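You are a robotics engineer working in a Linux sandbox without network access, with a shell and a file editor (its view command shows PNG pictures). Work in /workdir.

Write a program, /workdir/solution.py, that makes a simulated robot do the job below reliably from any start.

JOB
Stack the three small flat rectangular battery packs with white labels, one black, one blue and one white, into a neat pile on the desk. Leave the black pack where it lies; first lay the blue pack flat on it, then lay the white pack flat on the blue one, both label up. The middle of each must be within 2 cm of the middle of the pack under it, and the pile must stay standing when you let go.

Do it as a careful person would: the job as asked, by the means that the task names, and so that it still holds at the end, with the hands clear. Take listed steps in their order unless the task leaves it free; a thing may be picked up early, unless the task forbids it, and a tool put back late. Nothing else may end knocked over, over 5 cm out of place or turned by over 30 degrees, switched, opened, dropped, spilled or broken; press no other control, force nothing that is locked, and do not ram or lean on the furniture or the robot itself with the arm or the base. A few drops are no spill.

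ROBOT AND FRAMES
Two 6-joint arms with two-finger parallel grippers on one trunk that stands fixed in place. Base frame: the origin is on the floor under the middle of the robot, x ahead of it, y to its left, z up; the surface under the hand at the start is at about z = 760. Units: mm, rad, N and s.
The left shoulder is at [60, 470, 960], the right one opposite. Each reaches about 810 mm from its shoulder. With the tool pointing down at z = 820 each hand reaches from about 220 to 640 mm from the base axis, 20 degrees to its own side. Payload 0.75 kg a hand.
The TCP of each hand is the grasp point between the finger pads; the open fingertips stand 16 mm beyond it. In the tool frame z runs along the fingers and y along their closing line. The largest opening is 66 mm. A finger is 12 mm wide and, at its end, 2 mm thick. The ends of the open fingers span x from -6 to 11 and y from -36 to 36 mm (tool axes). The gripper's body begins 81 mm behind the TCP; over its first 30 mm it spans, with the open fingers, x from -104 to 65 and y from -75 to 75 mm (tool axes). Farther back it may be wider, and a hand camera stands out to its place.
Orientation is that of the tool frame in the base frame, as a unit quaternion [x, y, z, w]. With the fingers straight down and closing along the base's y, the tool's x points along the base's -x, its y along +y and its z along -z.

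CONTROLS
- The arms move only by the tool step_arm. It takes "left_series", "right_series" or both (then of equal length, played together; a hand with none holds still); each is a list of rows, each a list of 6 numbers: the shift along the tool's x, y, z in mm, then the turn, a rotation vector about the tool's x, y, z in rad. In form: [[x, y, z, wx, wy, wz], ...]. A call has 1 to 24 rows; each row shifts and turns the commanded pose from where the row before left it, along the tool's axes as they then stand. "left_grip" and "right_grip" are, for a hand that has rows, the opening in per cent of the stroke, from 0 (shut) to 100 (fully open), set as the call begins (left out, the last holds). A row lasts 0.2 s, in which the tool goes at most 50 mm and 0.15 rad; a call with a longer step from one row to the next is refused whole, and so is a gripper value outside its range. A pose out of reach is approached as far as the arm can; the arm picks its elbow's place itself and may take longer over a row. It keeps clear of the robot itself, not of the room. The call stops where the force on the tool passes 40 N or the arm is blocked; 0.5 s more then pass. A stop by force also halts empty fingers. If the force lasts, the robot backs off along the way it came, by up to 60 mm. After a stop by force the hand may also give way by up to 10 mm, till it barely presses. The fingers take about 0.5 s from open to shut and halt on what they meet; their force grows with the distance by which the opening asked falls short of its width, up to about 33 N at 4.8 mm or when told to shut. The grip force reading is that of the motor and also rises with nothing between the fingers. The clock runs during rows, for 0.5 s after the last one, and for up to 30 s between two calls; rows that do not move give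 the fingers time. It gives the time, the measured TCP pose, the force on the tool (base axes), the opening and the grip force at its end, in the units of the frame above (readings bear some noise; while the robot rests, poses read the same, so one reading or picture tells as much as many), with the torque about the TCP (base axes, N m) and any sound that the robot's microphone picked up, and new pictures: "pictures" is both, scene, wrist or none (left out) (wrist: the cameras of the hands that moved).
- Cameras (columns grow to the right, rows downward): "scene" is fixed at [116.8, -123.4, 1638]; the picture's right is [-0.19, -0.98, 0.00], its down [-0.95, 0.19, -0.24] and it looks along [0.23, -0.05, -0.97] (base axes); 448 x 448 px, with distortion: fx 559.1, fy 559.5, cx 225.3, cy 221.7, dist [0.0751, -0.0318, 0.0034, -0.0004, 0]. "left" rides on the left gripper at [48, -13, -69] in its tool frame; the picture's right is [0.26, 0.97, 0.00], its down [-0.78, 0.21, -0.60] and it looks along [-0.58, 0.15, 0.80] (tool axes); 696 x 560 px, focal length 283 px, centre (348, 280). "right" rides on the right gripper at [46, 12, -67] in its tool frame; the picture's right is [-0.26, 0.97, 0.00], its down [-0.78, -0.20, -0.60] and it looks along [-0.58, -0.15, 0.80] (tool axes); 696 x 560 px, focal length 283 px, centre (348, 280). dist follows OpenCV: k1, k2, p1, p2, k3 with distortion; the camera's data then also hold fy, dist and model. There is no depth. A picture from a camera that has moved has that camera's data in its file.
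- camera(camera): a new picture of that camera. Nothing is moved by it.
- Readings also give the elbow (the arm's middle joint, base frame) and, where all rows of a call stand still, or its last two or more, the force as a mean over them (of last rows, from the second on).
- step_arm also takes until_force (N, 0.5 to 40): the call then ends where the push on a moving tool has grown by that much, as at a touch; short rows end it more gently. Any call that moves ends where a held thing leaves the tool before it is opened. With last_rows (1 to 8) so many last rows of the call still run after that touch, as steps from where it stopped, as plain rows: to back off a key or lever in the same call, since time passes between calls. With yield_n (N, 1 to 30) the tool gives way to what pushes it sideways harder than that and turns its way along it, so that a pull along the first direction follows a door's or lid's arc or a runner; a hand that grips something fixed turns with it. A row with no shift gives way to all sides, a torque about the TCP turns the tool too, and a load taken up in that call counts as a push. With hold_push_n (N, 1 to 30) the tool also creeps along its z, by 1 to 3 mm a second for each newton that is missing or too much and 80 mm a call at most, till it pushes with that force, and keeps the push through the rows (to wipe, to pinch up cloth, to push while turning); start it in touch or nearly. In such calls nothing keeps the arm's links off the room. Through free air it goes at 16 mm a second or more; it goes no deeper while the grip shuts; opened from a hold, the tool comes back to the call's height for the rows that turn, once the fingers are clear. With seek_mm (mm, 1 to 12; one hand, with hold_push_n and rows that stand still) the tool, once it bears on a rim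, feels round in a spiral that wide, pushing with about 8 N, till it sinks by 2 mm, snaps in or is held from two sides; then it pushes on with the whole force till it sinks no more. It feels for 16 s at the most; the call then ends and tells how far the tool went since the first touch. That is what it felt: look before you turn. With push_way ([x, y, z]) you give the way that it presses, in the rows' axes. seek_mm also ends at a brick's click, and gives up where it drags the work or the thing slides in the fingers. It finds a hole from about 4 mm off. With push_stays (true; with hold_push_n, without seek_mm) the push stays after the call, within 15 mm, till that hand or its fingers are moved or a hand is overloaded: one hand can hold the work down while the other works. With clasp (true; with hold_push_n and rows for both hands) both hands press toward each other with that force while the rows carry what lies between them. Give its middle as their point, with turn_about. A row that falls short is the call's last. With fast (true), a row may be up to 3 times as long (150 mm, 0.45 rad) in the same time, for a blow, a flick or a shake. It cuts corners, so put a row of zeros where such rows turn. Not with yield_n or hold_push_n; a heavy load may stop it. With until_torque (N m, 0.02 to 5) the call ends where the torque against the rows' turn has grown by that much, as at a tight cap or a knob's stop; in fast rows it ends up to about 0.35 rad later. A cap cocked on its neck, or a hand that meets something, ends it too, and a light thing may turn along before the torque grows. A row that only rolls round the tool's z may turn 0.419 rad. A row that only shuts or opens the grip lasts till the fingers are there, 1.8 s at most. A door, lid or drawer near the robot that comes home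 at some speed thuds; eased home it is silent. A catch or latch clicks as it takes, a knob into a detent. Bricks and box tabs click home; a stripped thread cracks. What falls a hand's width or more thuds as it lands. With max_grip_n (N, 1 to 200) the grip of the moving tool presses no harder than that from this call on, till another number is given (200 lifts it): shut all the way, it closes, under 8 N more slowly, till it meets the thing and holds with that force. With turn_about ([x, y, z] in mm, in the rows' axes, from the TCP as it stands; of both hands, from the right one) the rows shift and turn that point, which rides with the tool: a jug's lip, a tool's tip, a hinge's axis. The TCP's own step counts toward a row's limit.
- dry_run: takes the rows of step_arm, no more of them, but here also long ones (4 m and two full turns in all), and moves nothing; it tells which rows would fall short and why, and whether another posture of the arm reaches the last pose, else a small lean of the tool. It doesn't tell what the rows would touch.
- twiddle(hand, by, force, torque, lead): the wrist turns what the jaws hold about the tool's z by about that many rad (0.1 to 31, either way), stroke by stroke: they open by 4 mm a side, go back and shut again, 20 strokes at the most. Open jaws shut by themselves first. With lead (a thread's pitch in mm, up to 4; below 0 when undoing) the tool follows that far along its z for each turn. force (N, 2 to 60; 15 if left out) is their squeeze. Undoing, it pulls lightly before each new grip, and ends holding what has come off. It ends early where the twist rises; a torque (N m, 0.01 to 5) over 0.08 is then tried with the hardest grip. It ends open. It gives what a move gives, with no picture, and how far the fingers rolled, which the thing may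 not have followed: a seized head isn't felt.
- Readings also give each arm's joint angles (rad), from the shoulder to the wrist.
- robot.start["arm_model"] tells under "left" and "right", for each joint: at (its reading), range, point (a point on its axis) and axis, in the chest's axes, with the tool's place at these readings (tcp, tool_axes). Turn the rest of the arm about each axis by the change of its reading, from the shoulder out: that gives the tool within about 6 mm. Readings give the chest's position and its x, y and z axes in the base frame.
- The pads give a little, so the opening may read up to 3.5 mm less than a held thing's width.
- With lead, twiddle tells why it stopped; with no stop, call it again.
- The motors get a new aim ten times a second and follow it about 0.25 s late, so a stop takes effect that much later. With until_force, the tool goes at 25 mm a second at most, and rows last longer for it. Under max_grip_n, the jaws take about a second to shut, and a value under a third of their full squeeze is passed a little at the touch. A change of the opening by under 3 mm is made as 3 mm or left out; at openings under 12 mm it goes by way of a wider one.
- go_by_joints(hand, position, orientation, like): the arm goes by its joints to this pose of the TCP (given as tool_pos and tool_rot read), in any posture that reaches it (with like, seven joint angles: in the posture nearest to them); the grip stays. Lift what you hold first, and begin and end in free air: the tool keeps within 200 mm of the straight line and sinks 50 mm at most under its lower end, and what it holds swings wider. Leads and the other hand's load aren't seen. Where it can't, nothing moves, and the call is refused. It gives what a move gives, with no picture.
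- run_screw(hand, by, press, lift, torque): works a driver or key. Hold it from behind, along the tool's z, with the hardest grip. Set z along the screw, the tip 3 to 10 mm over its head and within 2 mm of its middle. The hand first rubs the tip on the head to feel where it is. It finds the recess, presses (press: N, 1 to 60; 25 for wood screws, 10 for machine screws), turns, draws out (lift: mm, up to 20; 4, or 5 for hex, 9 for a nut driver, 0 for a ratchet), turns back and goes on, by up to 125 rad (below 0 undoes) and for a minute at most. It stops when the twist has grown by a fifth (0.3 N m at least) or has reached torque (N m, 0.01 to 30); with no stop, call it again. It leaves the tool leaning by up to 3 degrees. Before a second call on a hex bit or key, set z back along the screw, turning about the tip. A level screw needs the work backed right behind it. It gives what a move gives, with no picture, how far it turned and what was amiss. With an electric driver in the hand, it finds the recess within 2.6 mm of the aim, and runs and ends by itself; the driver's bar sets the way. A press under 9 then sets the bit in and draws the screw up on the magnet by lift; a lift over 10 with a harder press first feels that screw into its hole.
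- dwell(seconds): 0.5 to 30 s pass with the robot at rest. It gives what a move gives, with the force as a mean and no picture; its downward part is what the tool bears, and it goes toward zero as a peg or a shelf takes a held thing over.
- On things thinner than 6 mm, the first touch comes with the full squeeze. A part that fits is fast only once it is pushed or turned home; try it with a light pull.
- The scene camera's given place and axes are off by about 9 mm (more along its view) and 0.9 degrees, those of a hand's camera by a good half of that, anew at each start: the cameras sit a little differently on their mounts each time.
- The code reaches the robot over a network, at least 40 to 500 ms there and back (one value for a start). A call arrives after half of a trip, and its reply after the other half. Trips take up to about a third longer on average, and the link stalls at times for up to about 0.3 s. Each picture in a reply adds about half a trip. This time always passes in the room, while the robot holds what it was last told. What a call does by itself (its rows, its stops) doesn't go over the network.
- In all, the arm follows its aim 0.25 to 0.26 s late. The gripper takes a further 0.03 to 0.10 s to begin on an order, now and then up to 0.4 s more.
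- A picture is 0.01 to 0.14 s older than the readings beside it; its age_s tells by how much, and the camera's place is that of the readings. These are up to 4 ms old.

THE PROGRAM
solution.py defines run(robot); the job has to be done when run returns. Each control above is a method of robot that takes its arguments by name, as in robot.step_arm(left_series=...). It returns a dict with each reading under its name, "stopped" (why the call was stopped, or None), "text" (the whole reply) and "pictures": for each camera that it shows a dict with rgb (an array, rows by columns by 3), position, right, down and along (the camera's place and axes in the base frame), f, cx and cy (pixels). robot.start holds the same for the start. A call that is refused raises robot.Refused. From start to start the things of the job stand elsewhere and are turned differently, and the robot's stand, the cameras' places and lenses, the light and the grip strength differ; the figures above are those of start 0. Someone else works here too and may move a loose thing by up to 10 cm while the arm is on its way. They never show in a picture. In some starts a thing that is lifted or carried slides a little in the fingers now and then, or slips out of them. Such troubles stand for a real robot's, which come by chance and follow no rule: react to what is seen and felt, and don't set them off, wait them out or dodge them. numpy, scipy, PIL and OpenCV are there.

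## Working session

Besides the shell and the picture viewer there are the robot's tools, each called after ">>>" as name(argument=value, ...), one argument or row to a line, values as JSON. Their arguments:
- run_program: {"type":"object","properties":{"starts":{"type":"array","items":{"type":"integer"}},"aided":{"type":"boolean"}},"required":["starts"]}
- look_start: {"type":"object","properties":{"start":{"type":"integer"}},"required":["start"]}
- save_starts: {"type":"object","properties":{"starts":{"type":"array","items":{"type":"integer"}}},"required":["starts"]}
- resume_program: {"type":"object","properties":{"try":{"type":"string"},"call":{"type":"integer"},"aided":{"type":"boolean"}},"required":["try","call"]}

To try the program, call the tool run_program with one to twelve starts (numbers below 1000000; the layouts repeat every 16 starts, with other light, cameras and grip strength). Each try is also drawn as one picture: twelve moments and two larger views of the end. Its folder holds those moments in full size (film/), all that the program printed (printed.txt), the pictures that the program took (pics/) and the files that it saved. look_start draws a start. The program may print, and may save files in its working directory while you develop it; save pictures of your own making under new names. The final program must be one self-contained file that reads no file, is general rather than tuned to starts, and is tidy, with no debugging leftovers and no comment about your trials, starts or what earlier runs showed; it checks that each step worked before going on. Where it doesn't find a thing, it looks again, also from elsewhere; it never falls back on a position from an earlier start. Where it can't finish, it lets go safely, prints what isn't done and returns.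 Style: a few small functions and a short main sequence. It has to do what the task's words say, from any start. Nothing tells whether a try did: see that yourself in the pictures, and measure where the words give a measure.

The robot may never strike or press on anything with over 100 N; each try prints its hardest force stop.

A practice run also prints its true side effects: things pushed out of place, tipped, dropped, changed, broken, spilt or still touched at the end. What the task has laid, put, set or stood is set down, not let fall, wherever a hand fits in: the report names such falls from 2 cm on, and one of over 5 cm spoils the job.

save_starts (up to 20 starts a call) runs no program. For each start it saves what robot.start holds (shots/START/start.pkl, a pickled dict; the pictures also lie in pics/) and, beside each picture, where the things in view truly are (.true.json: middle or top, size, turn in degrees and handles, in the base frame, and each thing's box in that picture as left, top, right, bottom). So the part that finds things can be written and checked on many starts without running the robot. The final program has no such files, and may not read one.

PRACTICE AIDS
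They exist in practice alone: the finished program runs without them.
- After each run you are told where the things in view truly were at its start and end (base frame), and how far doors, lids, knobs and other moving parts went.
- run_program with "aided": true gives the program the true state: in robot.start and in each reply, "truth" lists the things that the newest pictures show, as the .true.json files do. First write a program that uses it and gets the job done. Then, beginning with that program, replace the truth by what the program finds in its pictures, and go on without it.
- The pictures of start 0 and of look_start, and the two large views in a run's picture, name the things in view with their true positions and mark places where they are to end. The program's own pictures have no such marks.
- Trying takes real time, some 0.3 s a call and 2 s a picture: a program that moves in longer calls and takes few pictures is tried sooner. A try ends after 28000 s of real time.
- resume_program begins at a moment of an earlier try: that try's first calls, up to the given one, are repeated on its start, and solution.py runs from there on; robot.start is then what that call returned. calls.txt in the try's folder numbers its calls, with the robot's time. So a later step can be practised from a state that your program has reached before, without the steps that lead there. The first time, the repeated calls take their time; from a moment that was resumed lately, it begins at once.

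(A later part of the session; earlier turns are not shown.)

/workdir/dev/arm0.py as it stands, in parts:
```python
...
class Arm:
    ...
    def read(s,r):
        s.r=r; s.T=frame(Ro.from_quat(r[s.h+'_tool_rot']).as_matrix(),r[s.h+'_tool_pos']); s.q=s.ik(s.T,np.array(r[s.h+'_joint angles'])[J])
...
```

View /tmp/f.png

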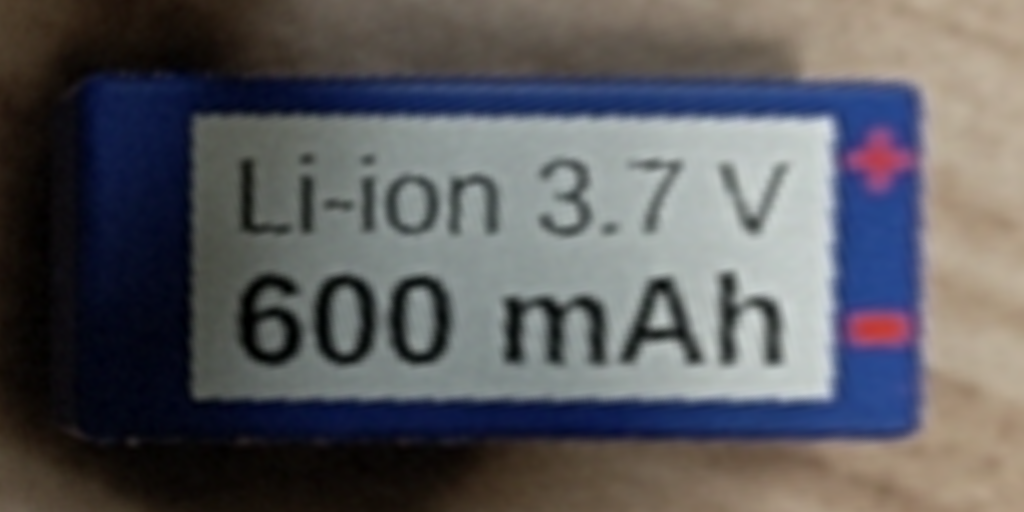

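```bash
cd /workdir; cat > dev/vis0.py <<'E'
import numpy as np, cv2, pickle, glob
from scipy.spatial.transform import Rotation as Ro
from scipy import ndimage
np.set_printoptions(precision=2,suppress=True,linewidth=220)
def frame(R,p):
    T=np.eye(4); T[:3,:3]=R; T[:3,3]=p; return T
def rot(v): return cv2.Rodrigues(np.array(v,float))[0]
def rotvec(R): return Ro.from_matrix(R).as_rotvec()
def camT(p): return frame(Ro.from_matrix(np.array([p['right'],p['down'],p['along']]).T).as_matrix(),p['position'])
def proj(p,X): return X[...,:2]/X[...,2:]*p['f']+[p['cx'],p['cy']]
def grid(w,h,res):
    x=(np.arange(round(w*res))+.5)/res-w/2; y=h/2-(np.arange(round(h*res))+.5)/res
    X,Y=np.meshgrid(x,y); return np.dstack([X,Y,0*X])
def sample(p,img,T,G,interp=cv2.INTER_LINEAR):
    uv=proj(p,G@T[:3,:3].T+T[:3,3]).astype(np.float32)
    return cv2.remap(img,uv,None,interp,borderMode=cv2.BORDER_REPLICATE)
def blur(a,s): return cv2.GaussianBlur(a,(0,0),s,borderType=cv2.BORDER_REFLECT)
def fit(p,T,TM,G,res,scales=(1.4,.8,.35),prior=0.0):
    g=p['rgb'].astype(np.float32).mean(2)+4; T0=T.copy()
    steps=np.array([.15,.15,.5,.02,.02,.008])
    def step(T,d):
        r=T[:3,3]/np.linalg.norm(T[:3,3])
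        return frame(T[:3,:3]@rot(d[3:]),T[:3,3]+T[:3,:2]@d[:2]+r*d[2])
    for s in scales:
        px=np.linalg.norm(T[:3,3])/p['f']
        t=blur(TM,np.hypot(s,.7*px)*res); t=t/blur(t,3*res); t=(t-t.mean()).ravel(); t/=np.linalg.norm(t)
        def f(T):
            a=sample(p,g,T,G); a=blur(a,s*res); a=a/blur(a,3*res); a=(a-a.mean()).ravel(); return a/(np.linalg.norm(a)+1e-9)
        for it in range(12):
            a=f(T); Jm=np.array([(f(step(T,d))-f(step(T,-d)))/2 for d in np.diag(steps)]).T
            d=np.linalg.solve(Jm.T@Jm+np.diag([1e-6,1e-6,1e-5,1e-4,1e-4,1e-6])*(s/.35)**2,Jm.T@(t-a)); d*=min(1,6/np.abs(d).max())
            T=step(T,d*steps)
            if np.abs(d).max()<.02: break
    return T,float(f(T)@t)
E
cat > dev/build.py <<'E'
import sys; sys.path.insert(0,'/workdir/dev')
from vis0 import *
import json
K=np.array([[282.9,0,348],[0,282.9,280],[0,0,1]])
p=json.load(open('runs/002_start0/pics/071_left.json')); p['rgb']=cv2.imread('runs/002_start0/pics/071_left.png')[:,:,::-1]
c=(np.array([(594,343),(458,847),(214,805),(293,276)])+.5)/5-.5+[250,130]
W,Hh=40,18.7
obj=np.array([[-W/2,Hh/2,0],[W/2,Hh/2,0],[W/2,-Hh/2,0],[-W/2,-Hh/2,0]])
ok,rv,tv=cv2.solvePnP(obj,c,K,None,flags=cv2.SOLVEPNP_IPPE); rv,tv=cv2.solvePnPRefineLM(obj,c,K,None,rv,tv)
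T=frame(rot(rv.ravel()),tv.ravel()); res=4; G=grid(37,16,res)
TM=sample(p,p['rgb'].astype(np.float32).mean(2),T,G,cv2.INTER_CUBIC); TM/=blur(cv2.dilate(TM,np.ones((13,13))),8)
obs=[]
for run in sorted(glob.glob('runs/003_start*')):
    start,L=pickle.load(open(run+'/log.pkl','rb'))
    tr={o['name'].split()[0]:o for o in start['truth'] if 'cell pack' in o['name']}
    for k,(h,tag,Gt,r) in enumerate(L):
        if h not in r['pictures']: continue
        p=r['pictures'][h]; C=camT(p); g=p['rgb'].astype(np.float32).mean(2)+4
        for name,o in tr.items():
            best=(0,)
            for fl in (0,np.pi):
                Wd=frame(rot([0,0,np.radians(o['yaw'])+fl]),np.array(o['centre'])+[0,0,5]); T=np.linalg.inv(C)@Wd
                if T[2,3]<30 or np.linalg.norm(T[:3,3])>260: continue
                a=blur(sample(p,g,T,grid(100,80,2)),1); a=a/blur(a,6)
                t=cv2.resize(blur(TM,2.5),None,fx=.5,fy=.5,interpolation=cv2.INTER_AREA); t=t/blur(t,6)
                m=cv2.matchTemplate(a,t,cv2.TM_CCOEFF_NORMED); _,v,_,(x,y)=cv2.minMaxLoc(m)
                T=T@frame(np.eye(3),[(x-(m.shape[1]-1)/2)/2,-(y-(m.shape[0]-1)/2)/2,0])
                if v<.3: continue
                T,s=fit(p,T,TM,G,res)
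                if s>best[0]: best=(s,T,fl,Wd)
            if best[0]>.75:
                s,T,fl,Wd=best; Wm=C@T
                print(run[-7:],k,h,tag,name,'fl',round(fl),'s %.3f'%s,'dist %.0f'%np.linalg.norm(T[:3,3]),'dp',Wm[:3,3]-Wd[:3,3],'dr',np.degrees(rotvec(Wm[:3,:3]@Wd[:3,:3].T)))
                obs.append(dict(run=run,k=k,h=h,name=name,s=s,T=T,W=Wd,p=p,r={a:b for a,b in r.items() if a!='pictures'}))
pickle.dump((TM,obs),open('dev/obs0.pkl','wb'))
E
time python3 dev/build.py
```

```text
_start0 2 left blue blue fl 0 s 0.978 dist 212 dp [ -4.89 -11.25  -0.43] dr [-4.4  -2.35  2.05]
_start0 2 left blue black fl 0 s 0.942 dist 260 dp [ -1.99 -10.1    5.3 ] dr [-0.92  0.09  1.7 ]
_start0 3 left blue blue fl 0 s 0.978 dist 155 dp [ -6.75 -10.43  -0.54] dr [-5.59 -0.84  1.85]
_start0 4 left blue blue fl 0 s 0.984 dist 139 dp [-4.05 -7.16  0.36] dr [-3.22 -1.96  2.33]
_start0 4 left blue black fl 0 s 0.946 dist 213 dp [-0.69 -5.72  5.75] dr [-1.85 -0.88  1.72]
_start0 5 left blue blue fl 0 s 0.969 dist 119 dp [-6.85 -7.46 -1.59] dr [-5.19 -1.48  1.99]
_start0 5 left blue black fl 0 s 0.962 dist 179 dp [-3.75 -6.18  4.02] dr [-1.85 -0.54  1.71]
_start0 6 left blue blue fl 0 s 0.987 dist 112 dp [-6.16 -6.83 -0.5 ] dr [-3.68 -1.55  2.15]
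_start0 6 left blue black fl 0 s 0.956 dist 186 dp [-2.92 -5.32  4.86] dr [-1.93 -0.8   1.77]
_start0 7 left blue blue fl 0 s 0.987 dist 113 dp [-6.18 -7.05 -0.44] dr [-3.84 -1.53  2.15]
_start0 7 left blue black fl 0 s 0.959 dist 187 dp [-3.02 -5.4   5.1 ] dr [-1.92 -0.84  1.9 ]
_start0 8 left blue blue fl 0 s 0.988 dist 111 dp [-6.32 -6.94 -0.28] dr [-3.46 -1.33  2.13]
_start0 8 left blue black fl 0 s 0.958 dist 186 dp [-3.1  -5.42  5.  ] dr [-2.01 -0.78  1.71]
_start0 9 left blue blue fl 0 s 0.986 dist 120 dp [-5.79 -7.01 -0.12] dr [-3.55 -1.4   2.14]
_start0 9 left blue black fl 0 s 0.952 dist 195 dp [-2.67 -5.34  5.38] dr [-1.9  -0.9   1.96]
_start0 10 left blue blue fl 0 s 0.987 dist 109 dp [-6.29 -6.63 -0.47] dr [-3.4  -1.37  2.2 ]
_start0 10 left blue black fl 0 s 0.960 dist 184 dp [-3.01 -5.26  4.73] dr [-1.96 -0.78  1.83]
_start0 11 left blue blue fl 0 s 0.985 dist 172 dp [-5.38 -9.59 -0.73] dr [-5.07 -2.44  2.09]
_start0 11 left blue black fl 0 s 0.952 dist 226 dp [-2.32 -8.23  5.5 ] dr [-1.67 -0.16  1.37]
_start0 12 left grip blue fl 0 s 0.985 dist 174 dp [-5.28 -9.78 -1.03] dr [-5.51 -2.68  2.1 ]
_start0 12 left grip black fl 0 s 0.951 dist 227 dp [-2.37 -8.11  5.53] dr [-1.69 -0.6   1.98]
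_start0 13 left grip blue fl 0 s 0.985 dist 178 dp [-5.51 -9.8  -0.91] dr [-5.22 -2.04  2.02]
_start0 14 left grip blue fl 0 s 0.985 dist 179 dp [ -5.4  -10.15  -1.12] dr [-5.56 -2.35  2.06]
_start0 16 right black blue fl 0 s 0.966 dist 252 dp [10.2  21.33 -5.4 ] dr [ 2.97 -2.47 -0.3 ]
_start0 16 right black black fl 0 s 0.977 dist 222 dp [  9.78  22.64 -14.35] dr [ 5.89 -5.42 -0.3 ]
_start0 17 right black black fl 0 s 0.984 dist 171 dp [  4.87  23.45 -15.7 ] dr [ 5.24 -5.77 -0.65]
_start0 17 right black white fl 0 s 0.957 dist 214 dp [  3.22  22.74 -16.49] dr [ 3.3  -1.72 -0.75]
_start0 23 right black black fl 0 s 0.985 dist 128 dp [  4.95  16.74 -13.56] dr [ 4.47 -4.01 -0.61]
_start0 25 right black black fl 0 s 0.982 dist 183 dp [  7.9   20.05 -14.18] dr [ 5.6  -4.91 -0.43]
_start0 27 right white white fl 0 s 0.956 dist 220 dp [ 11.22  20.27 -12.33] dr [ 3.28 -1.83 -0.11]
_start0 28 right white white fl 0 s 0.972 dist 170 dp [  4.44  20.92 -12.79] dr [ 2.53 -3.07 -0.46]
_start0 29 right white white fl 0 s 0.976 dist 155 dp [  9.94  13.12 -11.66] dr [ 2.69 -2.82 -0.45]
_start0 30 right white white fl 0 s 0.968 dist 135 dp [  6.23  16.79 -13.23] dr [ 1.28 -2.55 -0.56]
_start0 31 right white white fl 0 s 0.970 dist 121 dp [  5.21  14.92 -12.26] dr [ 2.18 -3.09 -0.55]
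_start0 32 right white white fl 0 s 0.970 dist 128 dp [  5.65  15.42 -12.08] dr [ 2.14 -3.   -0.53]
_start0 33 right white white fl 0 s 0.972 dist 123 dp [  5.5   15.43 -12.85] dr [ 2.38 -3.06 -0.54]
_start0 34 right white white fl 0 s 0.972 dist 122 dp [  5.2   15.32 -12.82] dr [ 2.31 -3.13 -0.56]
_start0 35 right white white fl 0 s 0.971 dist 127 dp [  5.86  15.5  -11.63] dr [ 2.01 -2.99 -0.56]
_start0 36 right white white fl 0 s 0.966 dist 182 dp [  9.16  18.47 -11.7 ] dr [ 2.55 -3.02 -0.46]
_start0 37 right grip white fl 0 s 0.965 dist 183 dp [  9.37  18.38 -12.09] dr [ 2.6  -3.24 -0.51]
_start0 38 right grip black fl 0 s 0.968 dist 235 dp [ 10.52  19.09 -12.28] dr [ 2.65 -4.11 -0.83]
_start0 38 right grip white fl 0 s 0.963 dist 183 dp [  9.24  18.46 -11.45] dr [ 2.37 -2.72 -0.36]
_start0 39 right grip black fl 0 s 0.968 dist 235 dp [ 10.63  19.1  -12.23] dr [ 2.75 -4.19 -0.93]
_start0 39 right grip white fl 0 s 0.836 dist 179 dp [ 8.17 17.08 -7.79] dr [ 5.04 13.1  -0.52]
start12 2 left blue blue fl 0 s 0.977 dist 203 dp [-4.7  -8.19  3.54] dr [-4.01 -3.    0.28]
start12 2 left blue black fl 0 s 0.965 dist 213 dp [-5.68 -8.3   6.61] dr [-0.93 -0.86 -0.06]
start12 3 left blue blue fl 0 s 0.976 dist 150 dp [-6.13 -8.49  3.62] dr [-4.16 -1.92  0.16]
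start12 3 left blue black fl 0 s 0.970 dist 172 dp [-6.6  -8.68  5.01] dr [-1.06 -1.6  -0.17]
start12 4 left blue blue fl 0 s 0.983 dist 134 dp [-5.71 -4.49  4.83] dr [-2.76 -2.4   0.4 ]
start12 4 left blue black fl 0 s 0.971 dist 137 dp [-6.45 -4.36  6.67] dr [-1.33 -1.06 -0.12]
start12 5 left blue blue fl 0 s 0.973 dist 115 dp [-7.35 -5.98  3.21] dr [-3.94 -2.07  0.13]
start12 5 left blue black fl 0 s 0.968 dist 141 dp [-7.96 -6.19  4.79] dr [-1.28 -1.4  -0.09]
start12 5 left blue white fl 0 s 0.943 dist 254 dp [-7.12 -7.09  8.63] dr [-1.81 -1.47 -0.09]
start12 6 left blue blue fl 0 s 0.986 dist 106 dp [-7.59 -5.49  4.07] dr [-2.71 -2.02  0.15]
start12 6 left blue black fl 0 s 0.970 dist 128 dp [-8.29 -5.51  5.57] dr [-1.22 -1.41 -0.1 ]
start12 7 left blue blue fl 0 s 0.984 dist 107 dp [-7.35 -5.74  3.88] dr [-2.84 -2.19  0.24]
start12 7 left blue black fl 0 s 0.970 dist 127 dp [-8.07 -5.66  5.58] dr [-1.23 -1.45 -0.07]
start12 8 left blue blue fl 0 s 0.982 dist 106 dp [-7.33 -5.58  3.95] dr [-2.8  -2.05  0.2 ]
start12 8 left blue black fl 0 s 0.969 dist 129 dp [-8.07 -5.59  5.5 ] dr [-1.2  -1.39 -0.07]
start12 9 left blue blue fl 0 s 0.989 dist 111 dp [-7.42 -5.72  4.12] dr [-2.8  -2.13  0.22]
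start12 9 left blue black fl 0 s 0.969 dist 133 dp [-8.13 -5.63  5.63] dr [-1.15 -1.46 -0.09]
start12 10 left blue blue fl 0 s 0.983 dist 104 dp [-7.2  -5.7   4.12] dr [-2.91 -2.21  0.21]
start12 10 left blue black fl 0 s 0.969 dist 127 dp [-7.88 -5.65  5.69] dr [-1.23 -1.45 -0.12]
start12 11 left blue blue fl 0 s 0.975 dist 161 dp [-5.92 -6.87  4.19] dr [-3.58 -2.18  0.14]
start12 11 left blue black fl 0 s 0.972 dist 176 dp [-6.58 -6.86  6.21] dr [-1.09 -1.41 -0.1 ]
start12 12 left grip blue fl 0 s 0.975 dist 163 dp [-5.72 -6.99  3.83] dr [-3.83 -2.53  0.19]
start12 12 left grip black fl 0 s 0.972 dist 177 dp [-6.49 -6.96  6.11] dr [-1.09 -1.33 -0.08]
start12 13 left grip blue fl 0 s 0.975 dist 164 dp [-6.1  -7.09  3.68] dr [-3.89 -2.9   0.24]
start12 13 left grip black fl 0 s 0.970 dist 178 dp [-6.87 -7.05  6.01] dr [-1.05 -1.33 -0.08]
start12 14 left grip blue fl 0 s 0.975 dist 164 dp [-6.   -7.17  3.77] dr [-3.95 -2.2   0.16]
start12 14 left grip black fl 0 s 0.970 dist 178 dp [-6.79 -7.14  6.16] dr [-1.02 -1.3  -0.07]
start12 16 left black black fl 0 s 0.970 dist 198 dp [ -2.56 -10.94   7.15] dr [-0.17  0.48 -0.04]
start12 17 left black black fl 0 s 0.969 dist 144 dp [ -1.58 -10.63   6.33] dr [-0.81  0.83  0.03]
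start12 18 left black blue fl 0 s 0.972 dist 148 dp [-5.24 -8.65  4.  ] dr [-1.59 -2.23  0.44]
start12 18 left black black fl 0 s 0.966 dist 136 dp [-5.87 -8.66  6.09] dr [-0.58 -0.96 -0.2 ]
start12 19 left black black fl 0 s 0.969 dist 111 dp [-4.61 -9.37  5.5 ] dr [-0.68  0.45 -0.04]
start12 20 left black black fl 0 s 0.972 dist 97 dp [-5.32 -9.38  5.69] dr [-0.69 -0.82 -0.14]
start12 21 left black black fl 0 s 0.972 dist 96 dp [-5.18 -9.56  5.34] dr [-1.01 -0.79 -0.15]
start12 22 left black black fl 0 s 0.974 dist 99 dp [-5.14 -9.55  5.71] dr [-0.86 -0.8  -0.16]
start12 23 left black black fl 0 s 0.973 dist 105 dp [-5.13 -9.6   5.87] dr [-0.87 -0.77 -0.15]
start12 24 left black black fl 0 s 0.971 dist 106 dp [-4.9  -9.21  5.85] dr [-0.82 -0.7  -0.13]
start12 25 left black black fl 0 s 0.968 dist 159 dp [ -3.68 -10.24   6.81] dr [-0.5   0.27 -0.07]
start12 27 right white white fl 0 s 0.969 dist 201 dp [-1.28 -9.14  6.68] dr [-2.04 -1.17  2.13]
start12 28 right white white fl 0 s 0.966 dist 145 dp [ 1.47 -9.43  7.58] dr [-2.49 -2.    2.35]
start12 29 right white white fl 0 s 0.971 dist 128 dp [-9.9  -2.09  6.34] dr [-1.83 -1.7   2.59]
start12 30 right white white fl 0 s 0.974 dist 111 dp [-5.49 -6.78  6.21] dr [-2.88 -1.18  2.43]
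start12 31 right white white fl 0 s 0.976 dist 101 dp [-7.26 -6.45  6.09] dr [-2.06 -2.01  2.7 ]
start12 32 right white white fl 0 s 0.976 dist 103 dp [-6.91 -6.56  6.06] dr [-2.08 -1.89  2.7 ]
start12 33 right white white fl 0 s 0.976 dist 98 dp [-7.35 -6.44  6.18] dr [-2.21 -1.83  2.72]
start12 34 right white white fl 0 s 0.974 dist 97 dp [-7.4  -6.15  6.04] dr [-1.97 -1.93  2.71]
start12 35 right white white fl 0 s 0.976 dist 104 dp [-7.27 -6.47  6.32] dr [-2.11 -1.94  2.67]
start12 36 right white white fl 0 s 0.968 dist 158 dp [-3.9  -8.09  6.55] dr [-2.22 -1.87  2.32]
start12 37 right grip white fl 0 s 0.968 dist 159 dp [-3.88 -8.21  6.94] dr [-2.91 -1.73  2.32]
start12 38 right grip white fl 0 s 0.970 dist 160 dp [-3.64 -8.32  6.76] dr [-2.71 -1.69  2.38]
start12 39 right grip white fl 0 s 0.968 dist 160 dp [-3.63 -8.37  6.76] dr [-2.65 -1.66  2.36]
_start3 2 left blue blue fl 0 s 0.978 dist 206 dp [ 3.89 -2.04  3.77] dr [-2.65 -1.63 -1.02]
_start3 3 left blue blue fl 0 s 0.988 dist 148 dp [ 1.98 -1.59  4.77] dr [-2.53  0.04 -1.37]
_start3 4 left blue blue fl 0 s 0.983 dist 137 dp [ 2.45 -4.74  4.29] dr [-1.05 -1.56 -1.02]
_start3 5 left blue blue fl 0 s 0.990 dist 114 dp [ 2.57 -3.27  4.47] dr [-1.98 -0.15 -1.39]
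_start3 6 left blue blue fl 0 s 0.990 dist 109 dp [ 1.98 -3.93  3.96] dr [-1.22 -0.77 -1.39]
_start3 7 left blue blue fl 0 s 0.990 dist 108 dp [ 2.14 -3.55  4.14] dr [-1.11 -0.82 -1.32]
_start3 8 left blue blue fl 0 s 0.991 dist 108 dp [ 1.99 -4.07  4.18] dr [-1.14 -0.81 -1.33]
_start3 9 left blue blue fl 0 s 0.990 dist 113 dp [ 2.27 -3.64  4.37] dr [-1.22 -0.59 -1.38]
_start3 10 left blue blue fl 0 s 0.992 dist 104 dp [ 2.24 -3.69  4.35] dr [-1.25 -0.59 -1.45]
_start3 11 left blue blue fl 0 s 0.981 dist 159 dp [ 2.97 -2.63  4.21] dr [-2.27 -0.89 -1.24]
_start3 12 left grip blue fl 0 s 0.983 dist 160 dp [ 3.19 -2.57  4.5 ] dr [-1.92 -1.   -1.2 ]
_start3 13 left grip blue fl 0 s 0.980 dist 161 dp [ 2.85 -2.75  3.86] dr [-2.51 -1.04 -1.26]
_start3 14 left grip blue fl 0 s 0.983 dist 161 dp [ 3.12 -2.69  3.99] dr [-2.43 -1.   -1.22]
_start3 16 right black black fl 0 s 0.951 dist 218 dp [ 1.59  4.39 -9.06] dr [ 3.03 -1.21 -3.  ]
_start3 17 right black black fl 0 s 0.960 dist 164 dp [ 0.55  4.91 -9.74] dr [ 3.02 -1.25 -3.19]
_start3 18 right black black fl 0 s 0.965 dist 146 dp [ 2.99 -1.   -8.69] dr [ 2.53 -0.46 -3.21]
_start3 19 right black black fl 0 s 0.972 dist 129 dp [ 2.2   2.64 -9.11] dr [ 3.35 -1.01 -3.15]
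_start3 25 right black black fl 0 s 0.968 dist 174 dp [ 2.15  2.91 -8.79] dr [ 2.84 -0.72 -3.14]
_start3 27 right white black fl 0 s 0.923 dist 247 dp [ 1.83  0.52 -5.76] dr [ 1.43  0.89 -3.35]
_start3 27 right white white fl 0 s 0.945 dist 214 dp [ 0.75  6.3  -5.32] dr [ 0.    2.47 -3.77]
_start3 28 right white white fl 0 s 0.965 dist 161 dp [-0.93  5.89 -7.79] dr [ 0.53  1.33 -4.01]
_start3 29 right white black fl 0 s 0.941 dist 200 dp [ 5.34 -4.8  -7.23] dr [ 1.64  0.38 -3.6 ]
_start3 29 right white white fl 0 s 0.955 dist 148 dp [ 3.46  1.28 -7.13] dr [ 0.85  1.01 -4.16]
_start3 30 right white black fl 0 s 0.969 dist 171 dp [ 3.72 -1.16 -9.4 ] dr [ 1.93 -0.04 -3.61]
_start3 30 right white white fl 0 s 0.964 dist 126 dp [ 0.91  4.37 -7.93] dr [ 0.51  1.57 -4.16]
_start3 31 right white white fl 0 s 0.966 dist 116 dp [ 2.38  2.7  -8.08] dr [ 0.99  0.95 -4.3 ]
_start3 32 right white black fl 0 s 0.957 dist 175 dp [ 4.92 -2.86 -8.11] dr [ 1.41  0.19 -3.77]
_start3 32 right white white fl 0 s 0.965 dist 123 dp [ 2.78  3.1  -7.65] dr [ 0.71  0.89 -4.3 ]
_start3 33 right white white fl 0 s 0.963 dist 118 dp [ 2.68  3.21 -7.89] dr [ 0.94  0.86 -4.31]
_start3 34 right white white fl 0 s 0.967 dist 116 dp [ 2.57  2.76 -7.77] dr [ 0.77  0.97 -4.36]
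_start3 35 right white white fl 0 s 0.962 dist 121 dp [ 2.79  2.98 -7.85] dr [ 1.    0.79 -4.3 ]
_start3 36 right white black fl 0 s 0.944 dist 216 dp [ 3.02 -0.86 -7.11] dr [ 1.58  0.6  -3.46]
_start3 36 right white white fl 0 s 0.965 dist 176 dp [ 1.34  4.99 -6.54] dr [ 0.59  1.72 -4.01]
_start3 37 right grip black fl 0 s 0.942 dist 218 dp [ 3.45 -0.32 -7.87] dr [ 1.89  0.51 -3.49]
_start3 37 right grip white fl 0 s 0.962 dist 178 dp [ 1.51  5.39 -7.28] dr [ 1.03  1.23 -4.01]
_start3 38 right grip white fl 0 s 0.964 dist 177 dp [ 1.32  5.28 -6.71] dr [ 0.64  1.76 -3.99]
_start3 39 right grip white fl 0 s 0.960 dist 179 dp [ 1.48  5.2  -7.22] dr [ 1.08  1.46 -4.01]
real	1m25.292s
user	1m24.646s
sys	0m0.452s
```

```bash
cd /workdir; cat > dev/build2.py <<'E'
import sys; sys.path.insert(0,'/workdir/dev')
from vis0 import *
TM,obs=pickle.load(open('dev/obs0.pkl','rb'))
obs=[o for o in obs if np.linalg.norm(o['T'][:3,3])<180 and o['s']>.94]
K=np.array([[282.9,0,348],[0,282.9,280],[0,0,1]])
res=6; Wd,Hd=64*res,34*res
A=np.array([[1/res,0,(.5/res-32)],[0,-1/res,17-.5/res],[0,0,1]])
for o in obs: o['H']=K@o['T'][:3][:,[0,1,3]]@A
def warp(o,im): return cv2.warpPerspective(im,o['H'],(Wd,Hd),flags=cv2.WARP_INVERSE_MAP|cv2.INTER_CUBIC)
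x0,x1,y0,y1=int(13.5*res),int(50.5*res),int(9*res),int(25*res)
def norm(a): 
    a=a[y0:y1,x0:x1]; return (a/blur(a,3*res)).astype(np.float32)
for it in range(3):
    ref=np.mean([norm(warp(o,o['p']['rgb'].astype(np.float32).mean(2))) for o in obs if np.linalg.norm(o['T'][:3,3])<125],0)
    for o in obs:
        a=norm(warp(o,o['p']['rgb'].astype(np.float32).mean(2)))
        cc,Hh=cv2.findTransformECC(ref,a,np.eye(3,dtype=np.float32),cv2.MOTION_HOMOGRAPHY,(3,50,1e-6),None,5)
        S=np.array([[1,0,x0],[0,1,y0],[0,0,1.]]); o['H']=o['H']@S@Hh@np.linalg.inv(S); o['cc']=cc
av={}
for n in ['black','blue','white']:
    ims=[warp(o,o['p']['rgb'].astype(np.float32)) for o in obs if o['name']==n and np.linalg.norm(o['T'][:3,3])<140]
    av[n]=np.mean([i/np.percentile(i[y0:y1,x0:x1],80) for i in ims],0)
cv2.imwrite('/tmp/f.png',cv2.resize(np.clip(np.vstack(list(av.values()))*220,0,255)[:,:,::-1],None,fx=2,fy=2,interpolation=cv2.INTER_CUBIC))
for o in obs:
    M=np.linalg.inv(K)@o['H']@np.linalg.inv(A); a,b=M[:,0],M[:,1]
    o['M']=M
    print(o['run'][-7:],o['k'],o['name'],'%.3f'%o['cc'],'dist %.0f'%np.linalg.norm(o['T'][:3,3]),'ratio %.4f'%(np.linalg.norm(a)/np.linalg.norm(b)),'cos %.4f'%(a@b/np.linalg.norm(a)/np.linalg.norm(b)))
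pickle.dump((av,ref,obs,A),open('dev/obs1.pkl','wb'))
E
time python3 dev/build2.py | awk 'NR%2==0'
```

```text
_start0 4 blue 0.983 dist 139 ratio 0.9898 cos 0.0044
_start0 5 black 0.915 dist 179 ratio 1.0280 cos 0.0438
_start0 7 blue 0.991 dist 113 ratio 0.9972 cos -0.0019
_start0 9 blue 0.986 dist 120 ratio 0.9932 cos -0.0023
_start0 11 blue 0.965 dist 172 ratio 0.9893 cos 0.0027
_start0 13 blue 0.961 dist 178 ratio 0.9923 cos 0.0002
_start0 17 black 0.961 dist 171 ratio 0.9897 cos 0.0000
_start0 28 white 0.939 dist 170 ratio 1.0214 cos 0.0049
_start0 30 white 0.985 dist 135 ratio 1.0084 cos -0.0034
_start0 32 white 0.981 dist 128 ratio 1.0110 cos 0.0003
_start0 34 white 0.985 dist 122 ratio 1.0102 cos -0.0026
start12 3 blue 0.994 dist 150 ratio 1.0014 cos 0.0004
start12 4 blue 0.985 dist 134 ratio 0.9900 cos 0.0099
start12 5 blue 0.988 dist 115 ratio 0.9998 cos -0.0012
start12 6 blue 0.988 dist 106 ratio 0.9938 cos 0.0051
start12 7 blue 0.988 dist 107 ratio 0.9947 cos 0.0024
start12 8 blue 0.988 dist 106 ratio 0.9937 cos 0.0021
start12 9 blue 0.989 dist 111 ratio 0.9979 cos 0.0014
start12 10 blue 0.988 dist 104 ratio 0.9953 cos 0.0029
start12 11 blue 0.981 dist 161 ratio 0.9914 cos -0.0039
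start12 12 blue 0.980 dist 163 ratio 0.9926 cos -0.0008
start12 13 blue 0.979 dist 164 ratio 0.9938 cos -0.0002
start12 14 blue 0.979 dist 164 ratio 0.9939 cos -0.0032
start12 17 black 0.993 dist 144 ratio 1.0105 cos 0.0018
start12 18 black 0.984 dist 136 ratio 1.0184 cos -0.0041
start12 20 black 0.992 dist 97 ratio 1.0138 cos -0.0012
start12 22 black 0.993 dist 99 ratio 1.0127 cos 0.0005
start12 24 black 0.992 dist 106 ratio 1.0139 cos -0.0007
start12 28 white 0.987 dist 145 ratio 1.0140 cos -0.0013
start12 30 white 0.994 dist 111 ratio 1.0090 cos -0.0004
start12 32 white 0.994 dist 103 ratio 1.0105 cos 0.0019
start12 34 white 0.994 dist 97 ratio 1.0126 cos 0.0002
start12 36 white 0.979 dist 158 ratio 1.0099 cos -0.0031
start12 38 white 0.980 dist 160 ratio 1.0123 cos 0.0058
_start3 3 blue 0.975 dist 148 ratio 1.0005 cos -0.0052
_start3 5 blue 0.986 dist 114 ratio 0.9982 cos -0.0040
_start3 7 blue 0.981 dist 108 ratio 0.9961 cos -0.0065
_start3 9 blue 0.979 dist 113 ratio 0.9948 cos -0.0065
_start3 11 blue 0.948 dist 159 ratio 0.9950 cos -0.0057
_start3 13 blue 0.948 dist 161 ratio 0.9962 cos -0.0112
_start3 17 black 0.984 dist 164 ratio 0.9927 cos 0.0043
_start3 19 black 0.986 dist 129 ratio 0.9955 cos 0.0057
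_start3 28 white 0.984 dist 161 ratio 1.0116 cos -0.0065
_start3 30 black 0.955 dist 171 ratio 0.9680 cos 0.0194
_start3 31 white 0.985 dist 116 ratio 1.0115 cos -0.0048
_start3 32 white 0.984 dist 123 ratio 1.0153 cos -0.0016
_start3 34 white 0.985 dist 116 ratio 1.0111 cos -0.0036
_start3 36 white 0.978 dist 176 ratio 1.0138 cos -0.0086
_start3 38 white 0.978 dist 177 ratio 1.0158 cos -0.0068[ WARN:0@15.636] global loadsave.cpp:1063 imwrite_ Unsupported depth image for selected encoder is fallbacked to CV_8U.

real	0m16.041s
user	0m15.832s
sys	0m0.278s
```

View /tmp/f.png

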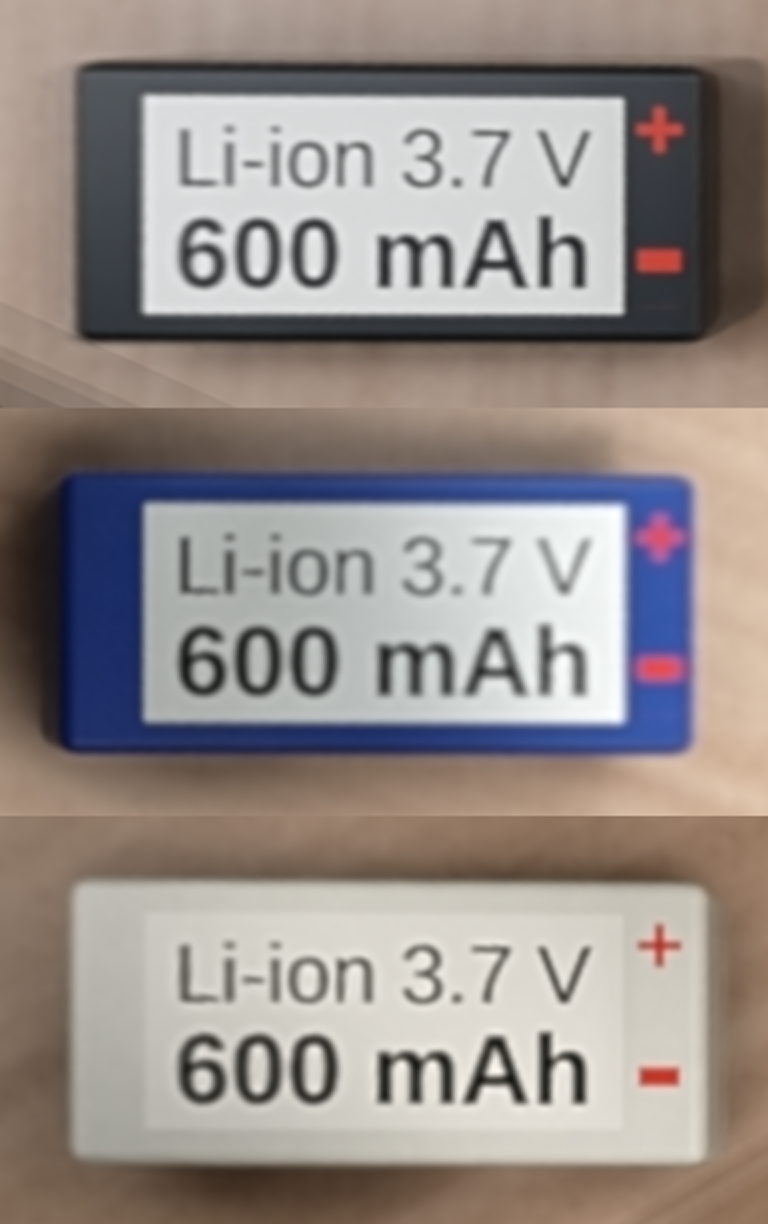

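```bash
cd /workdir; cat > dev/build3.py <<'E'
import sys; sys.path.insert(0,'/workdir/dev')
from vis0 import *
from scipy.optimize import least_squares
av,ref,obs,A=pickle.load(open('dev/obs1.pkl','rb'))
good=[o for o in obs if o['cc']>.975]
# label edges in the averaged pictures
def edge_pts(im,axis,lo,hi,rng,sign):
    g=im[:,:,0]; P=[]
    for k in rng:
        prof=g[k,lo:hi] if axis==1 else g[lo:hi,k]
        d=np.clip(sign*np.diff(prof),0,None); d=np.clip(d-.3*d.max(),0,None); c=lo+.5+(d*np.arange(len(d))).sum()/d.sum()
        P.append((c,k) if axis==1 else (k,c))
    return np.array(P)
def line(P):
    P=np.c_[P,np.ones(len(P))]@A.T; m=P[:,:2].mean(0); n=np.linalg.svd(P[:,:2]-m)[2][1]; return np.r_[n,-n@m]
for n in ['black','blue']:
    im=av[n]
    Ls=[line(edge_pts(im,0,42,54,range(80,305),1)),line(edge_pts(im,1,306,317,range(55,150),-1)),line(edge_pts(im,0,151,163,range(80,305),-1)),line(edge_pts(im,1,64,78,range(55,150),1))]
    C=np.array([np.cross(Ls[i-1],Ls[i]) for i in range(4)]); C=C[:,:2]/C[:,2:]; print(n,C.ravel())
def Q(x): return np.array([[1,x[1],0],[0,1+x[0],0],[x[2]/100,x[3]/100,1]])
Gp=grid(34,13,.3).reshape(-1,3); K=np.array([[282.9,0,348],[0,282.9,280],[0,0,1]])
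def pnp(o,Qm,sc=1):
    u=np.c_[Gp[:,:2],np.ones(len(Gp))]@(K@o['M']@Qm).T; u=u[:,:2]/u[:,2:]
    rv,tv=cv2.solvePnPRefineLM(Gp*sc,u,K,None,rotvec(o['T'][:3,:3]).reshape(3,1).copy(),o['T'][:3,3].reshape(3,1).copy(),(3,100,1e-14))
    return (cv2.projectPoints(Gp*sc,rv,tv,K,None)[0][:,0]-u).ravel(),frame(rot(rv.ravel()),tv.ravel())
r=least_squares(lambda x:np.concatenate([pnp(o,Q(x))[0] for o in good]),np.zeros(4),diff_step=None,x_scale=.01,jac='3-point',loss='soft_l1',f_scale=.05)
print(r.x*100,np.std(r.fun)); Qm=Q(r.x)
Cq=np.c_[C,np.ones(4)]@np.linalg.inv(Qm).T; print((Cq[:,:2]/Cq[:,2:]).ravel())
for o in obs: o['T2']=pnp(o,Qm)[1]
for a in obs:
    for b in obs:
        if a['run']==b['run'] and a['k']==b['k'] and a['name']<b['name']:
            D=np.linalg.inv(a['T2'])@b['T2']; Dt=np.linalg.inv(a['W'])@b['W']
            print(a['run'][-7:],a['k'],a['name'],b['name'],D[:3,3],Dt[:3,3],'%.4f'%(np.linalg.norm(Dt[:3,3])/np.linalg.norm(D[:3,3])),np.degrees(rotvec(D[:3,:3]@Dt[:3,:3].T)))
pickle.dump((Qm,obs),open('dev/obs2.pkl','wb'))
E
time python3 dev/build3.py
```

```text
black [-20.08   9.11  20.06   8.86  20.02  -9.25 -20.14  -9.21]
blue [-20.07   9.16  20.15   8.98  20.11  -9.35 -20.09  -9.25]
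[ 0.39 -0.11  2.04 -0.18] 0.007343578492973059
[-19.97   9.08  20.24   8.98  20.18  -9.36 -20.02  -9.18]
_start0 5 black blue [ 40.68 101.74  -0.51] [ 40.64 102.4    0.  ] 1.0054 [-0.66  0.34  0.16]
start12 3 black blue [69.02 63.07 -0.06] [69.59 63.3   0.  ] 1.0061 [ 0.68 -0.2   0.37]
start12 4 black blue [69.01 62.91 -0.37] [69.59 63.3   0.  ] 1.0074 [0.24 0.23 0.35]
start12 5 black blue [69.1  63.02 -0.19] [69.59 63.3   0.  ] 1.0058 [0.59 0.13 0.29]
start12 6 black blue [69.06 62.89 -0.19] [69.59 63.3   0.  ] 1.0072 [0.15 0.05 0.25]
start12 7 black blue [69.   62.94 -0.36] [69.59 63.3   0.  ] 1.0072 [0.21 0.15 0.28]
start12 8 black blue [69.03 62.87 -0.21] [69.59 63.3   0.  ] 1.0075 [0.09 0.17 0.3 ]
start12 9 black blue [69.02 62.97 -0.28] [69.59 63.3   0.  ] 1.0068 [0.32 0.3  0.34]
start12 10 black blue [69.07 62.95 -0.25] [69.59 63.3   0.  ] 1.0066 [0.26 0.24 0.32]
start12 11 black blue [68.98 62.95 -0.34] [69.59 63.3   0.  ] 1.0073 [0.48 0.05 0.28]
start12 12 black blue [69.   62.95 -0.23] [69.59 63.3   0.  ] 1.0072 [0.51 0.35 0.33]
start12 13 black blue [69.01 62.99 -0.35] [69.59 63.3   0.  ] 1.0068 [0.67 0.47 0.34]
start12 14 black blue [68.95 62.95 -0.47] [69.59 63.3   0.  ] 1.0076 [0.68 0.05 0.27]
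start12 18 black blue [68.95 62.94 -0.05] [69.59 63.3   0.  ] 1.0077 [0.09 0.14 0.41]
_start3 30 black white [-83.73  14.43  -0.2 ] [-84.8   13.77   0.  ] 1.0111 [-0.21  0.26 -0.43]
_start3 32 black white [-83.39  14.54  -0.48] [-84.8   13.77   0.  ] 1.0149 [-0.06  0.18 -0.52]
real	0m3.610s
user	0m3.667s
sys	0m0.228s
```

```bash
cd /workdir; cat > dev/build4.py <<'E'
import sys; sys.path.insert(0,'/workdir/dev')
from vis0 import *
Qm,obs=pickle.load(open('dev/obs2.pkl','rb'))
K=np.array([[282.9,0,348],[0,282.9,280],[0,0,1]])
th=-.0033; sc=1.007
S=np.array([[np.cos(th)/sc,-np.sin(th)/sc,.11],[np.sin(th)/sc,np.cos(th)/sc,-.12],[0,0,1]])
res=10; G=grid(37.2,15.2,res); G[...,2]=1
ims=[]
for o in obs:
    if np.linalg.norm(o['T'][:3,3])<115 and o['cc']>.98:
        u=G@(K@o['M']@Qm@S).T; u=(u[...,:2]/u[...,2:]).astype(np.float32)
        a=cv2.remap(o['p']['rgb'].astype(np.float32).mean(2),u,None,cv2.INTER_CUBIC)
        x,y=G[...,0].ravel()/18,G[...,1].ravel()/8; B=np.array([x**i*y**j for i in range(4) for j in range(3) if i+j<4]).T; w=np.ones(len(x),bool)
        for i in range(8):
            f=B@np.linalg.lstsq(B[w],a.ravel()[w],rcond=None)[0]; w=a.ravel()>f*.96
        ims.append(a/f.reshape(a.shape))
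print(len(ims)); m=np.mean(ims,0).astype(np.float32)
t=cv2.resize(m,(93,38),interpolation=cv2.INTER_AREA); ink=np.clip((.985-t)/(.985-t.min()),0,1); print(t.min())
ch=' .:-=+*#%@'
txt='\n'.join('|'+''.join(ch[int(v*9+.45)] for v in row)+'|' for row in ink); print(txt); open('dev/label.txt','w').write(txt)
E
python3 dev/build4.py
```

```text
27
0.16320457
|                                                                                             |
|                                                                                             |
|            .::       .:.                            ..                                      |
|   :-:      .--.      :-:                          .-===-.      .:------:     .-.      .-:   |
|   -+-       ..        .                          .==::-+-      .:::::-+-     .=-      :=:   |
|   -*-       ..        .    .::..   .. .:..       :=:   -=.           -=.      -=.     ==.   |
|   -*-      .--.      :=:  :=====:  -=--===.      ..    -=.          .=:       :=:    :=-    |
|   -*-      .+=.      :+: .+=:.:==. =*-..-+-           .=-           --.       .--.   -=.    |
|   -*-      .+=.      :+: -+:   -+: =+:  .==        .:-==.          :=:         :=:  .=-     |
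|   -*-      .+=. .... :+: =+.   :+- -=.  .==.       .:-==:          -=.         .=-  :=:     |
|   -*-      .+=..-==-.:+:.=+.   :+- -=   .==.          .-=.        .=-           -=. -=.     |
|   -*-      .+=. .... :+: =+.   :+: -=   .==.           :+:        :=.           :=::=:      |
|   -*-      .+=.      :+: -+:   -+: -=   .==.     :-.   :+:        -=.           .-===.      |
|   -*=..:....+=.      :+: .==..:==  -=.  .==.     :+-..:==. .-:   .==.            :+*-       |
|   :++====-:.=-.      :=:  :=====.  --   .--.      :=====:  :=:   .--             .-=:       |
|   ........  ..        .    ..::.   ..    ..        .::..    .     ..               .        |
|                                                                                             |
|                                                                                             |
|                                                                                             |
|                                                                                             |
|                                                                                .            |
|      .:::.       .::.       .:::.                                  ...       .==:           |
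|    .-+###+-.   .=*##*-.    :+*#*+-                                :+*+-      :*#-           |
|    -*%**#%*:  .+%#**##=   :*%#+*%*:                               =#@%+.     :*#-           |
|   .+%+:.-+*-  -##-..=%*:  =%*: :+%+.             ..     .        .+#*##-     :*#-           |
|   -##-   ...  =%*.  :##- .+%=   -%*:       .-=::-++-. :=+=:      -**-+#=.    :*#-.-=+=:     |
|  .=%*: ..    .+%+.  .*%= .*%=   -##-       .*%*++*%#+-=*#%*:    .=#=.-#*:    :*%+=+*##+:    |
|  .=%#==+*+:  .*%+.  .+%+.:#%-   :#%-       .*@#=::*@%+-:=#%=.   :*#- .*#-    :*%#-..=##-    |
|  .+%%#+*#%*- .*%+.  .+%+.-#%-   :#%=       .*@*:  =%%=  .*%+.   -#*.  =#+.   :*%+.  :*#=    |
|  .+@%+:.-*%+.:*%+.  .+%+.-#%-   :#%=       .*@+.  -##-  .+%+.  .+#+.  -#*:   :*#=   .+#=.   |
|  .+%#-   =%*:.+%+.  .+%+.:#%=   :#%-       .*%+.  -##:  .+%+.  :*%*===*%#-   :*#-   .+#=.   |
|. .=%#:   -%#:.+%+.  :*%= .*%=   -##-       .*%+.  -##:  .+%+.  -#@#####%%+.  :*#-   .+#=.   |
|. .-%#-   =%#: =%*.  :##- .+%=   =%*:       .*%+.  -##:  .+%+. .+%*-:---+#*:  :*#-   .+#=.   |
|.  :*%+:.:*%+. -##- .=%*:  =%*: .+%+.       .*@+.  -##:  .+%+. :##-     :*#=  :*#-   .+#=.   |
|.  .=#%*+#%#-  .+%#++##=.  :*%*+*%*-        .*%+.  -##:  .+%+..=%*:     .=%+. :*#-   .+#=.   |
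|..  .=*###*-.   :+###*=.    :+###*-.        .+*=.  -*+:  .=*=..=*=.      -*+: :++-   .=*=.   |
|...  .:--::.     .:-::       .:-:.          .::.   .::.   .:.  .:.       ..:.  ...    .:.    |
|....                                                                                         |
```

>>> save_starts(
  starts=[20,21,22,23,24,25,26,27,28,29,30,31,32,33,34,35,36,37,38,39],
)

```text
shots/20: start.pkl, pics/000_scene.true.json, pics/000_right.true.json, pics/000_left.true.json
shots/21: start.pkl, pics/000_scene.true.json, pics/000_right.true.json, pics/000_left.true.json
shots/22: start.pkl, pics/000_scene.true.json, pics/000_right.true.json, pics/000_left.true.json
shots/23: start.pkl, pics/000_scene.true.json, pics/000_right.true.json, pics/000_left.true.json
shots/24: start.pkl, pics/000_scene.true.json, pics/000_right.true.json, pics/000_left.true.json
shots/25: start.pkl, pics/000_scene.true.json, pics/000_right.true.json, pics/000_left.true.json
shots/26: start.pkl, pics/000_scene.true.json, pics/000_right.true.json, pics/000_left.true.json
shots/27: start.pkl, pics/000_scene.true.json, pics/000_right.true.json, pics/000_left.true.json
shots/28: start.pkl, pics/000_scene.true.json, pics/000_right.true.json, pics/000_left.true.json
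shots/29: start.pkl, pics/000_scene.true.json, pics/000_right.true.json, pics/000_left.true.json
shots/30: start.pkl, pics/000_scene.true.json, pics/000_right.true.json, pics/000_left.true.json
shots/31: start.pkl, pics/000_scene.true.json, pics/000_right.true.json, pics/000_left.true.json
shots/32: start.pkl, pics/000_scene.true.json, pics/000_right.true.json, pics/000_left.true.json
shots/33: start.pkl, pics/000_scene.true.json, pics/000_right.true.json, pics/000_left.true.json
shots/34: start.pkl, pics/000_scene.true.json, pics/000_right.true.json, pics/000_left.true.json
shots/35: start.pkl, pics/000_scene.true.json, pics/000_right.true.json, pics/000_left.true.json
shots/36: start.pkl, pics/000_scene.true.json, pics/000_right.true.json, pics/000_left.true.json
shots/37: start.pkl, pics/000_scene.true.json, pics/000_right.true.json, pics/000_left.true.json
shots/38: start.pkl, pics/000_scene.true.json, pics/000_right.true.json, pics/000_left.true.json
shots/39: start.pkl, pics/000_scene.true.json, pics/000_right.true.json, pics/000_left.true.json
```

>>> save_starts(
  starts=[40,41,42,43,44,45,46,47,48,49,50,51,52,53,54,55,56,57,58,59],
)

```text
shots/40: start.pkl, pics/000_scene.true.json, pics/000_right.true.json, pics/000_left.true.json
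shots/41: start.pkl, pics/000_scene.true.json, pics/000_right.true.json, pics/000_left.true.json
shots/42: start.pkl, pics/000_scene.true.json, pics/000_right.true.json, pics/000_left.true.json
shots/43: start.pkl, pics/000_scene.true.json, pics/000_right.true.json, pics/000_left.true.json
shots/44: start.pkl, pics/000_scene.true.json, pics/000_right.true.json, pics/000_left.true.json
shots/45: start.pkl, pics/000_scene.true.json, pics/000_right.true.json, pics/000_left.true.json
shots/46: start.pkl, pics/000_scene.true.json, pics/000_right.true.json, pics/000_left.true.json
shots/47: start.pkl, pics/000_scene.true.json, pics/000_right.true.json, pics/000_left.true.json
shots/48: start.pkl, pics/000_scene.true.json, pics/000_right.true.json, pics/000_left.true.json
shots/49: start.pkl, pics/000_scene.true.json, pics/000_right.true.json, pics/000_left.true.json
shots/50: start.pkl, pics/000_scene.true.json, pics/000_right.true.json, pics/000_left.true.json
shots/51: start.pkl, pics/000_scene.true.json, pics/000_right.true.json, pics/000_left.true.json
shots/52: start.pkl, pics/000_scene.true.json, pics/000_right.true.json, pics/000_left.true.json
shots/53: start.pkl, pics/000_scene.true.json, pics/000_right.true.json, pics/000_left.true.json
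shots/54: start.pkl, pics/000_scene.true.json, pics/000_right.true.json, pics/000_left.true.json
shots/55: start.pkl, pics/000_scene.true.json, pics/000_right.true.json, pics/000_left.true.json
shots/56: start.pkl, pics/000_scene.true.json, pics/000_right.true.json, pics/000_left.true.json
shots/57: start.pkl, pics/000_scene.true.json, pics/000_right.true.json, pics/000_left.true.json
shots/58: start.pkl, pics/000_scene.true.json, pics/000_right.true.json, pics/000_left.true.json
shots/59: start.pkl, pics/000_scene.true.json, pics/000_right.true.json, pics/000_left.true.json
```

```bash
cd /workdir; python3 - <<'E'
t=open('dev/label.txt').read().split('\n')
t=[r if i<31 else '|'+(' '*2+r[3:] if i<35 else ' '*3+r[4:] if i<37 else ' '*93+'|') for i,r in enumerate(t)]
open('dev/label.txt','w').write('\n'.join(t)); print('\n'.join(t[29:]))
E
cat > /tmp/a.py <<'E'
import sys; sys.path.insert(0,'/workdir/dev')
from vis0 import *
start,L=pickle.load(open('runs/003_start12/log.pkl','rb'))
rows=[]
for ks in ([11,12,13,14],):
    for k in ks:
        h,tag,G,r=L[k]; p=r['pictures'][h]
        T=frame(Ro.from_quat(r[h+'_tool_rot']).as_matrix(),r[h+'_tool_pos']); X=np.linalg.inv(T)@camT(p); w=r[h+'_width']
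        im=cv2.resize((255*(p['rgb']/255.)**.5).astype(np.uint8),None,fx=4,fy=4,interpolation=cv2.INTER_CUBIC)
        for s in (-1,1):
            for x in (-6,6):
                u=proj(p,(np.linalg.inv(X)@[x,s*w/2,16,1])[:3]); cv2.circle(im,tuple(((u+.5)*4).astype(int)),3,(255,0,0),-1)
        rows.append(im[170*4:310*4,170*4:520*4][:,:,::-1])
cv2.imwrite('/tmp/f.png',np.vstack([rows[0],rows[2],rows[3]]))
E
python3 /tmp/a.py
```

```text
|  .+@%+:.-*%+.:*%+.  .+%+.-#%-   :#%=       .*@+.  -##-  .+%+.  .+#+.  -#*:   :*#=   .+#=.   |
|  .+%#-   =%*:.+%+.  .+%+.:#%=   :#%-       .*%+.  -##:  .+%+.  :*%*===*%#-   :*#-   .+#=.   |
|  .=%#:   -%#:.+%+.  :*%= .*%=   -##-       .*%+.  -##:  .+%+.  -#@#####%%+.  :*#-   .+#=.   |
|  .-%#-   =%#: =%*.  :##- .+%=   =%*:       .*%+.  -##:  .+%+. .+%*-:---+#*:  :*#-   .+#=.   |
|   :*%+:.:*%+. -##- .=%*:  =%*: .+%+.       .*@+.  -##:  .+%+. :##-     :*#=  :*#-   .+#=.   |
|   .=#%*+#%#-  .+%#++##=.  :*%*+*%*-        .*%+.  -##:  .+%+..=%*:     .=%+. :*#-   .+#=.   |
|    .=*###*-.   :+###*=.    :+###*-.        .+*=.  -*+:  .=*=..=*=.      -*+: :++-   .=*=.   |
|     .:--::.     .:-::       .:-:.          .::.   .::.   .:.  .:.       ..:.  ...    .:.    |
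|                                                                                             |
```

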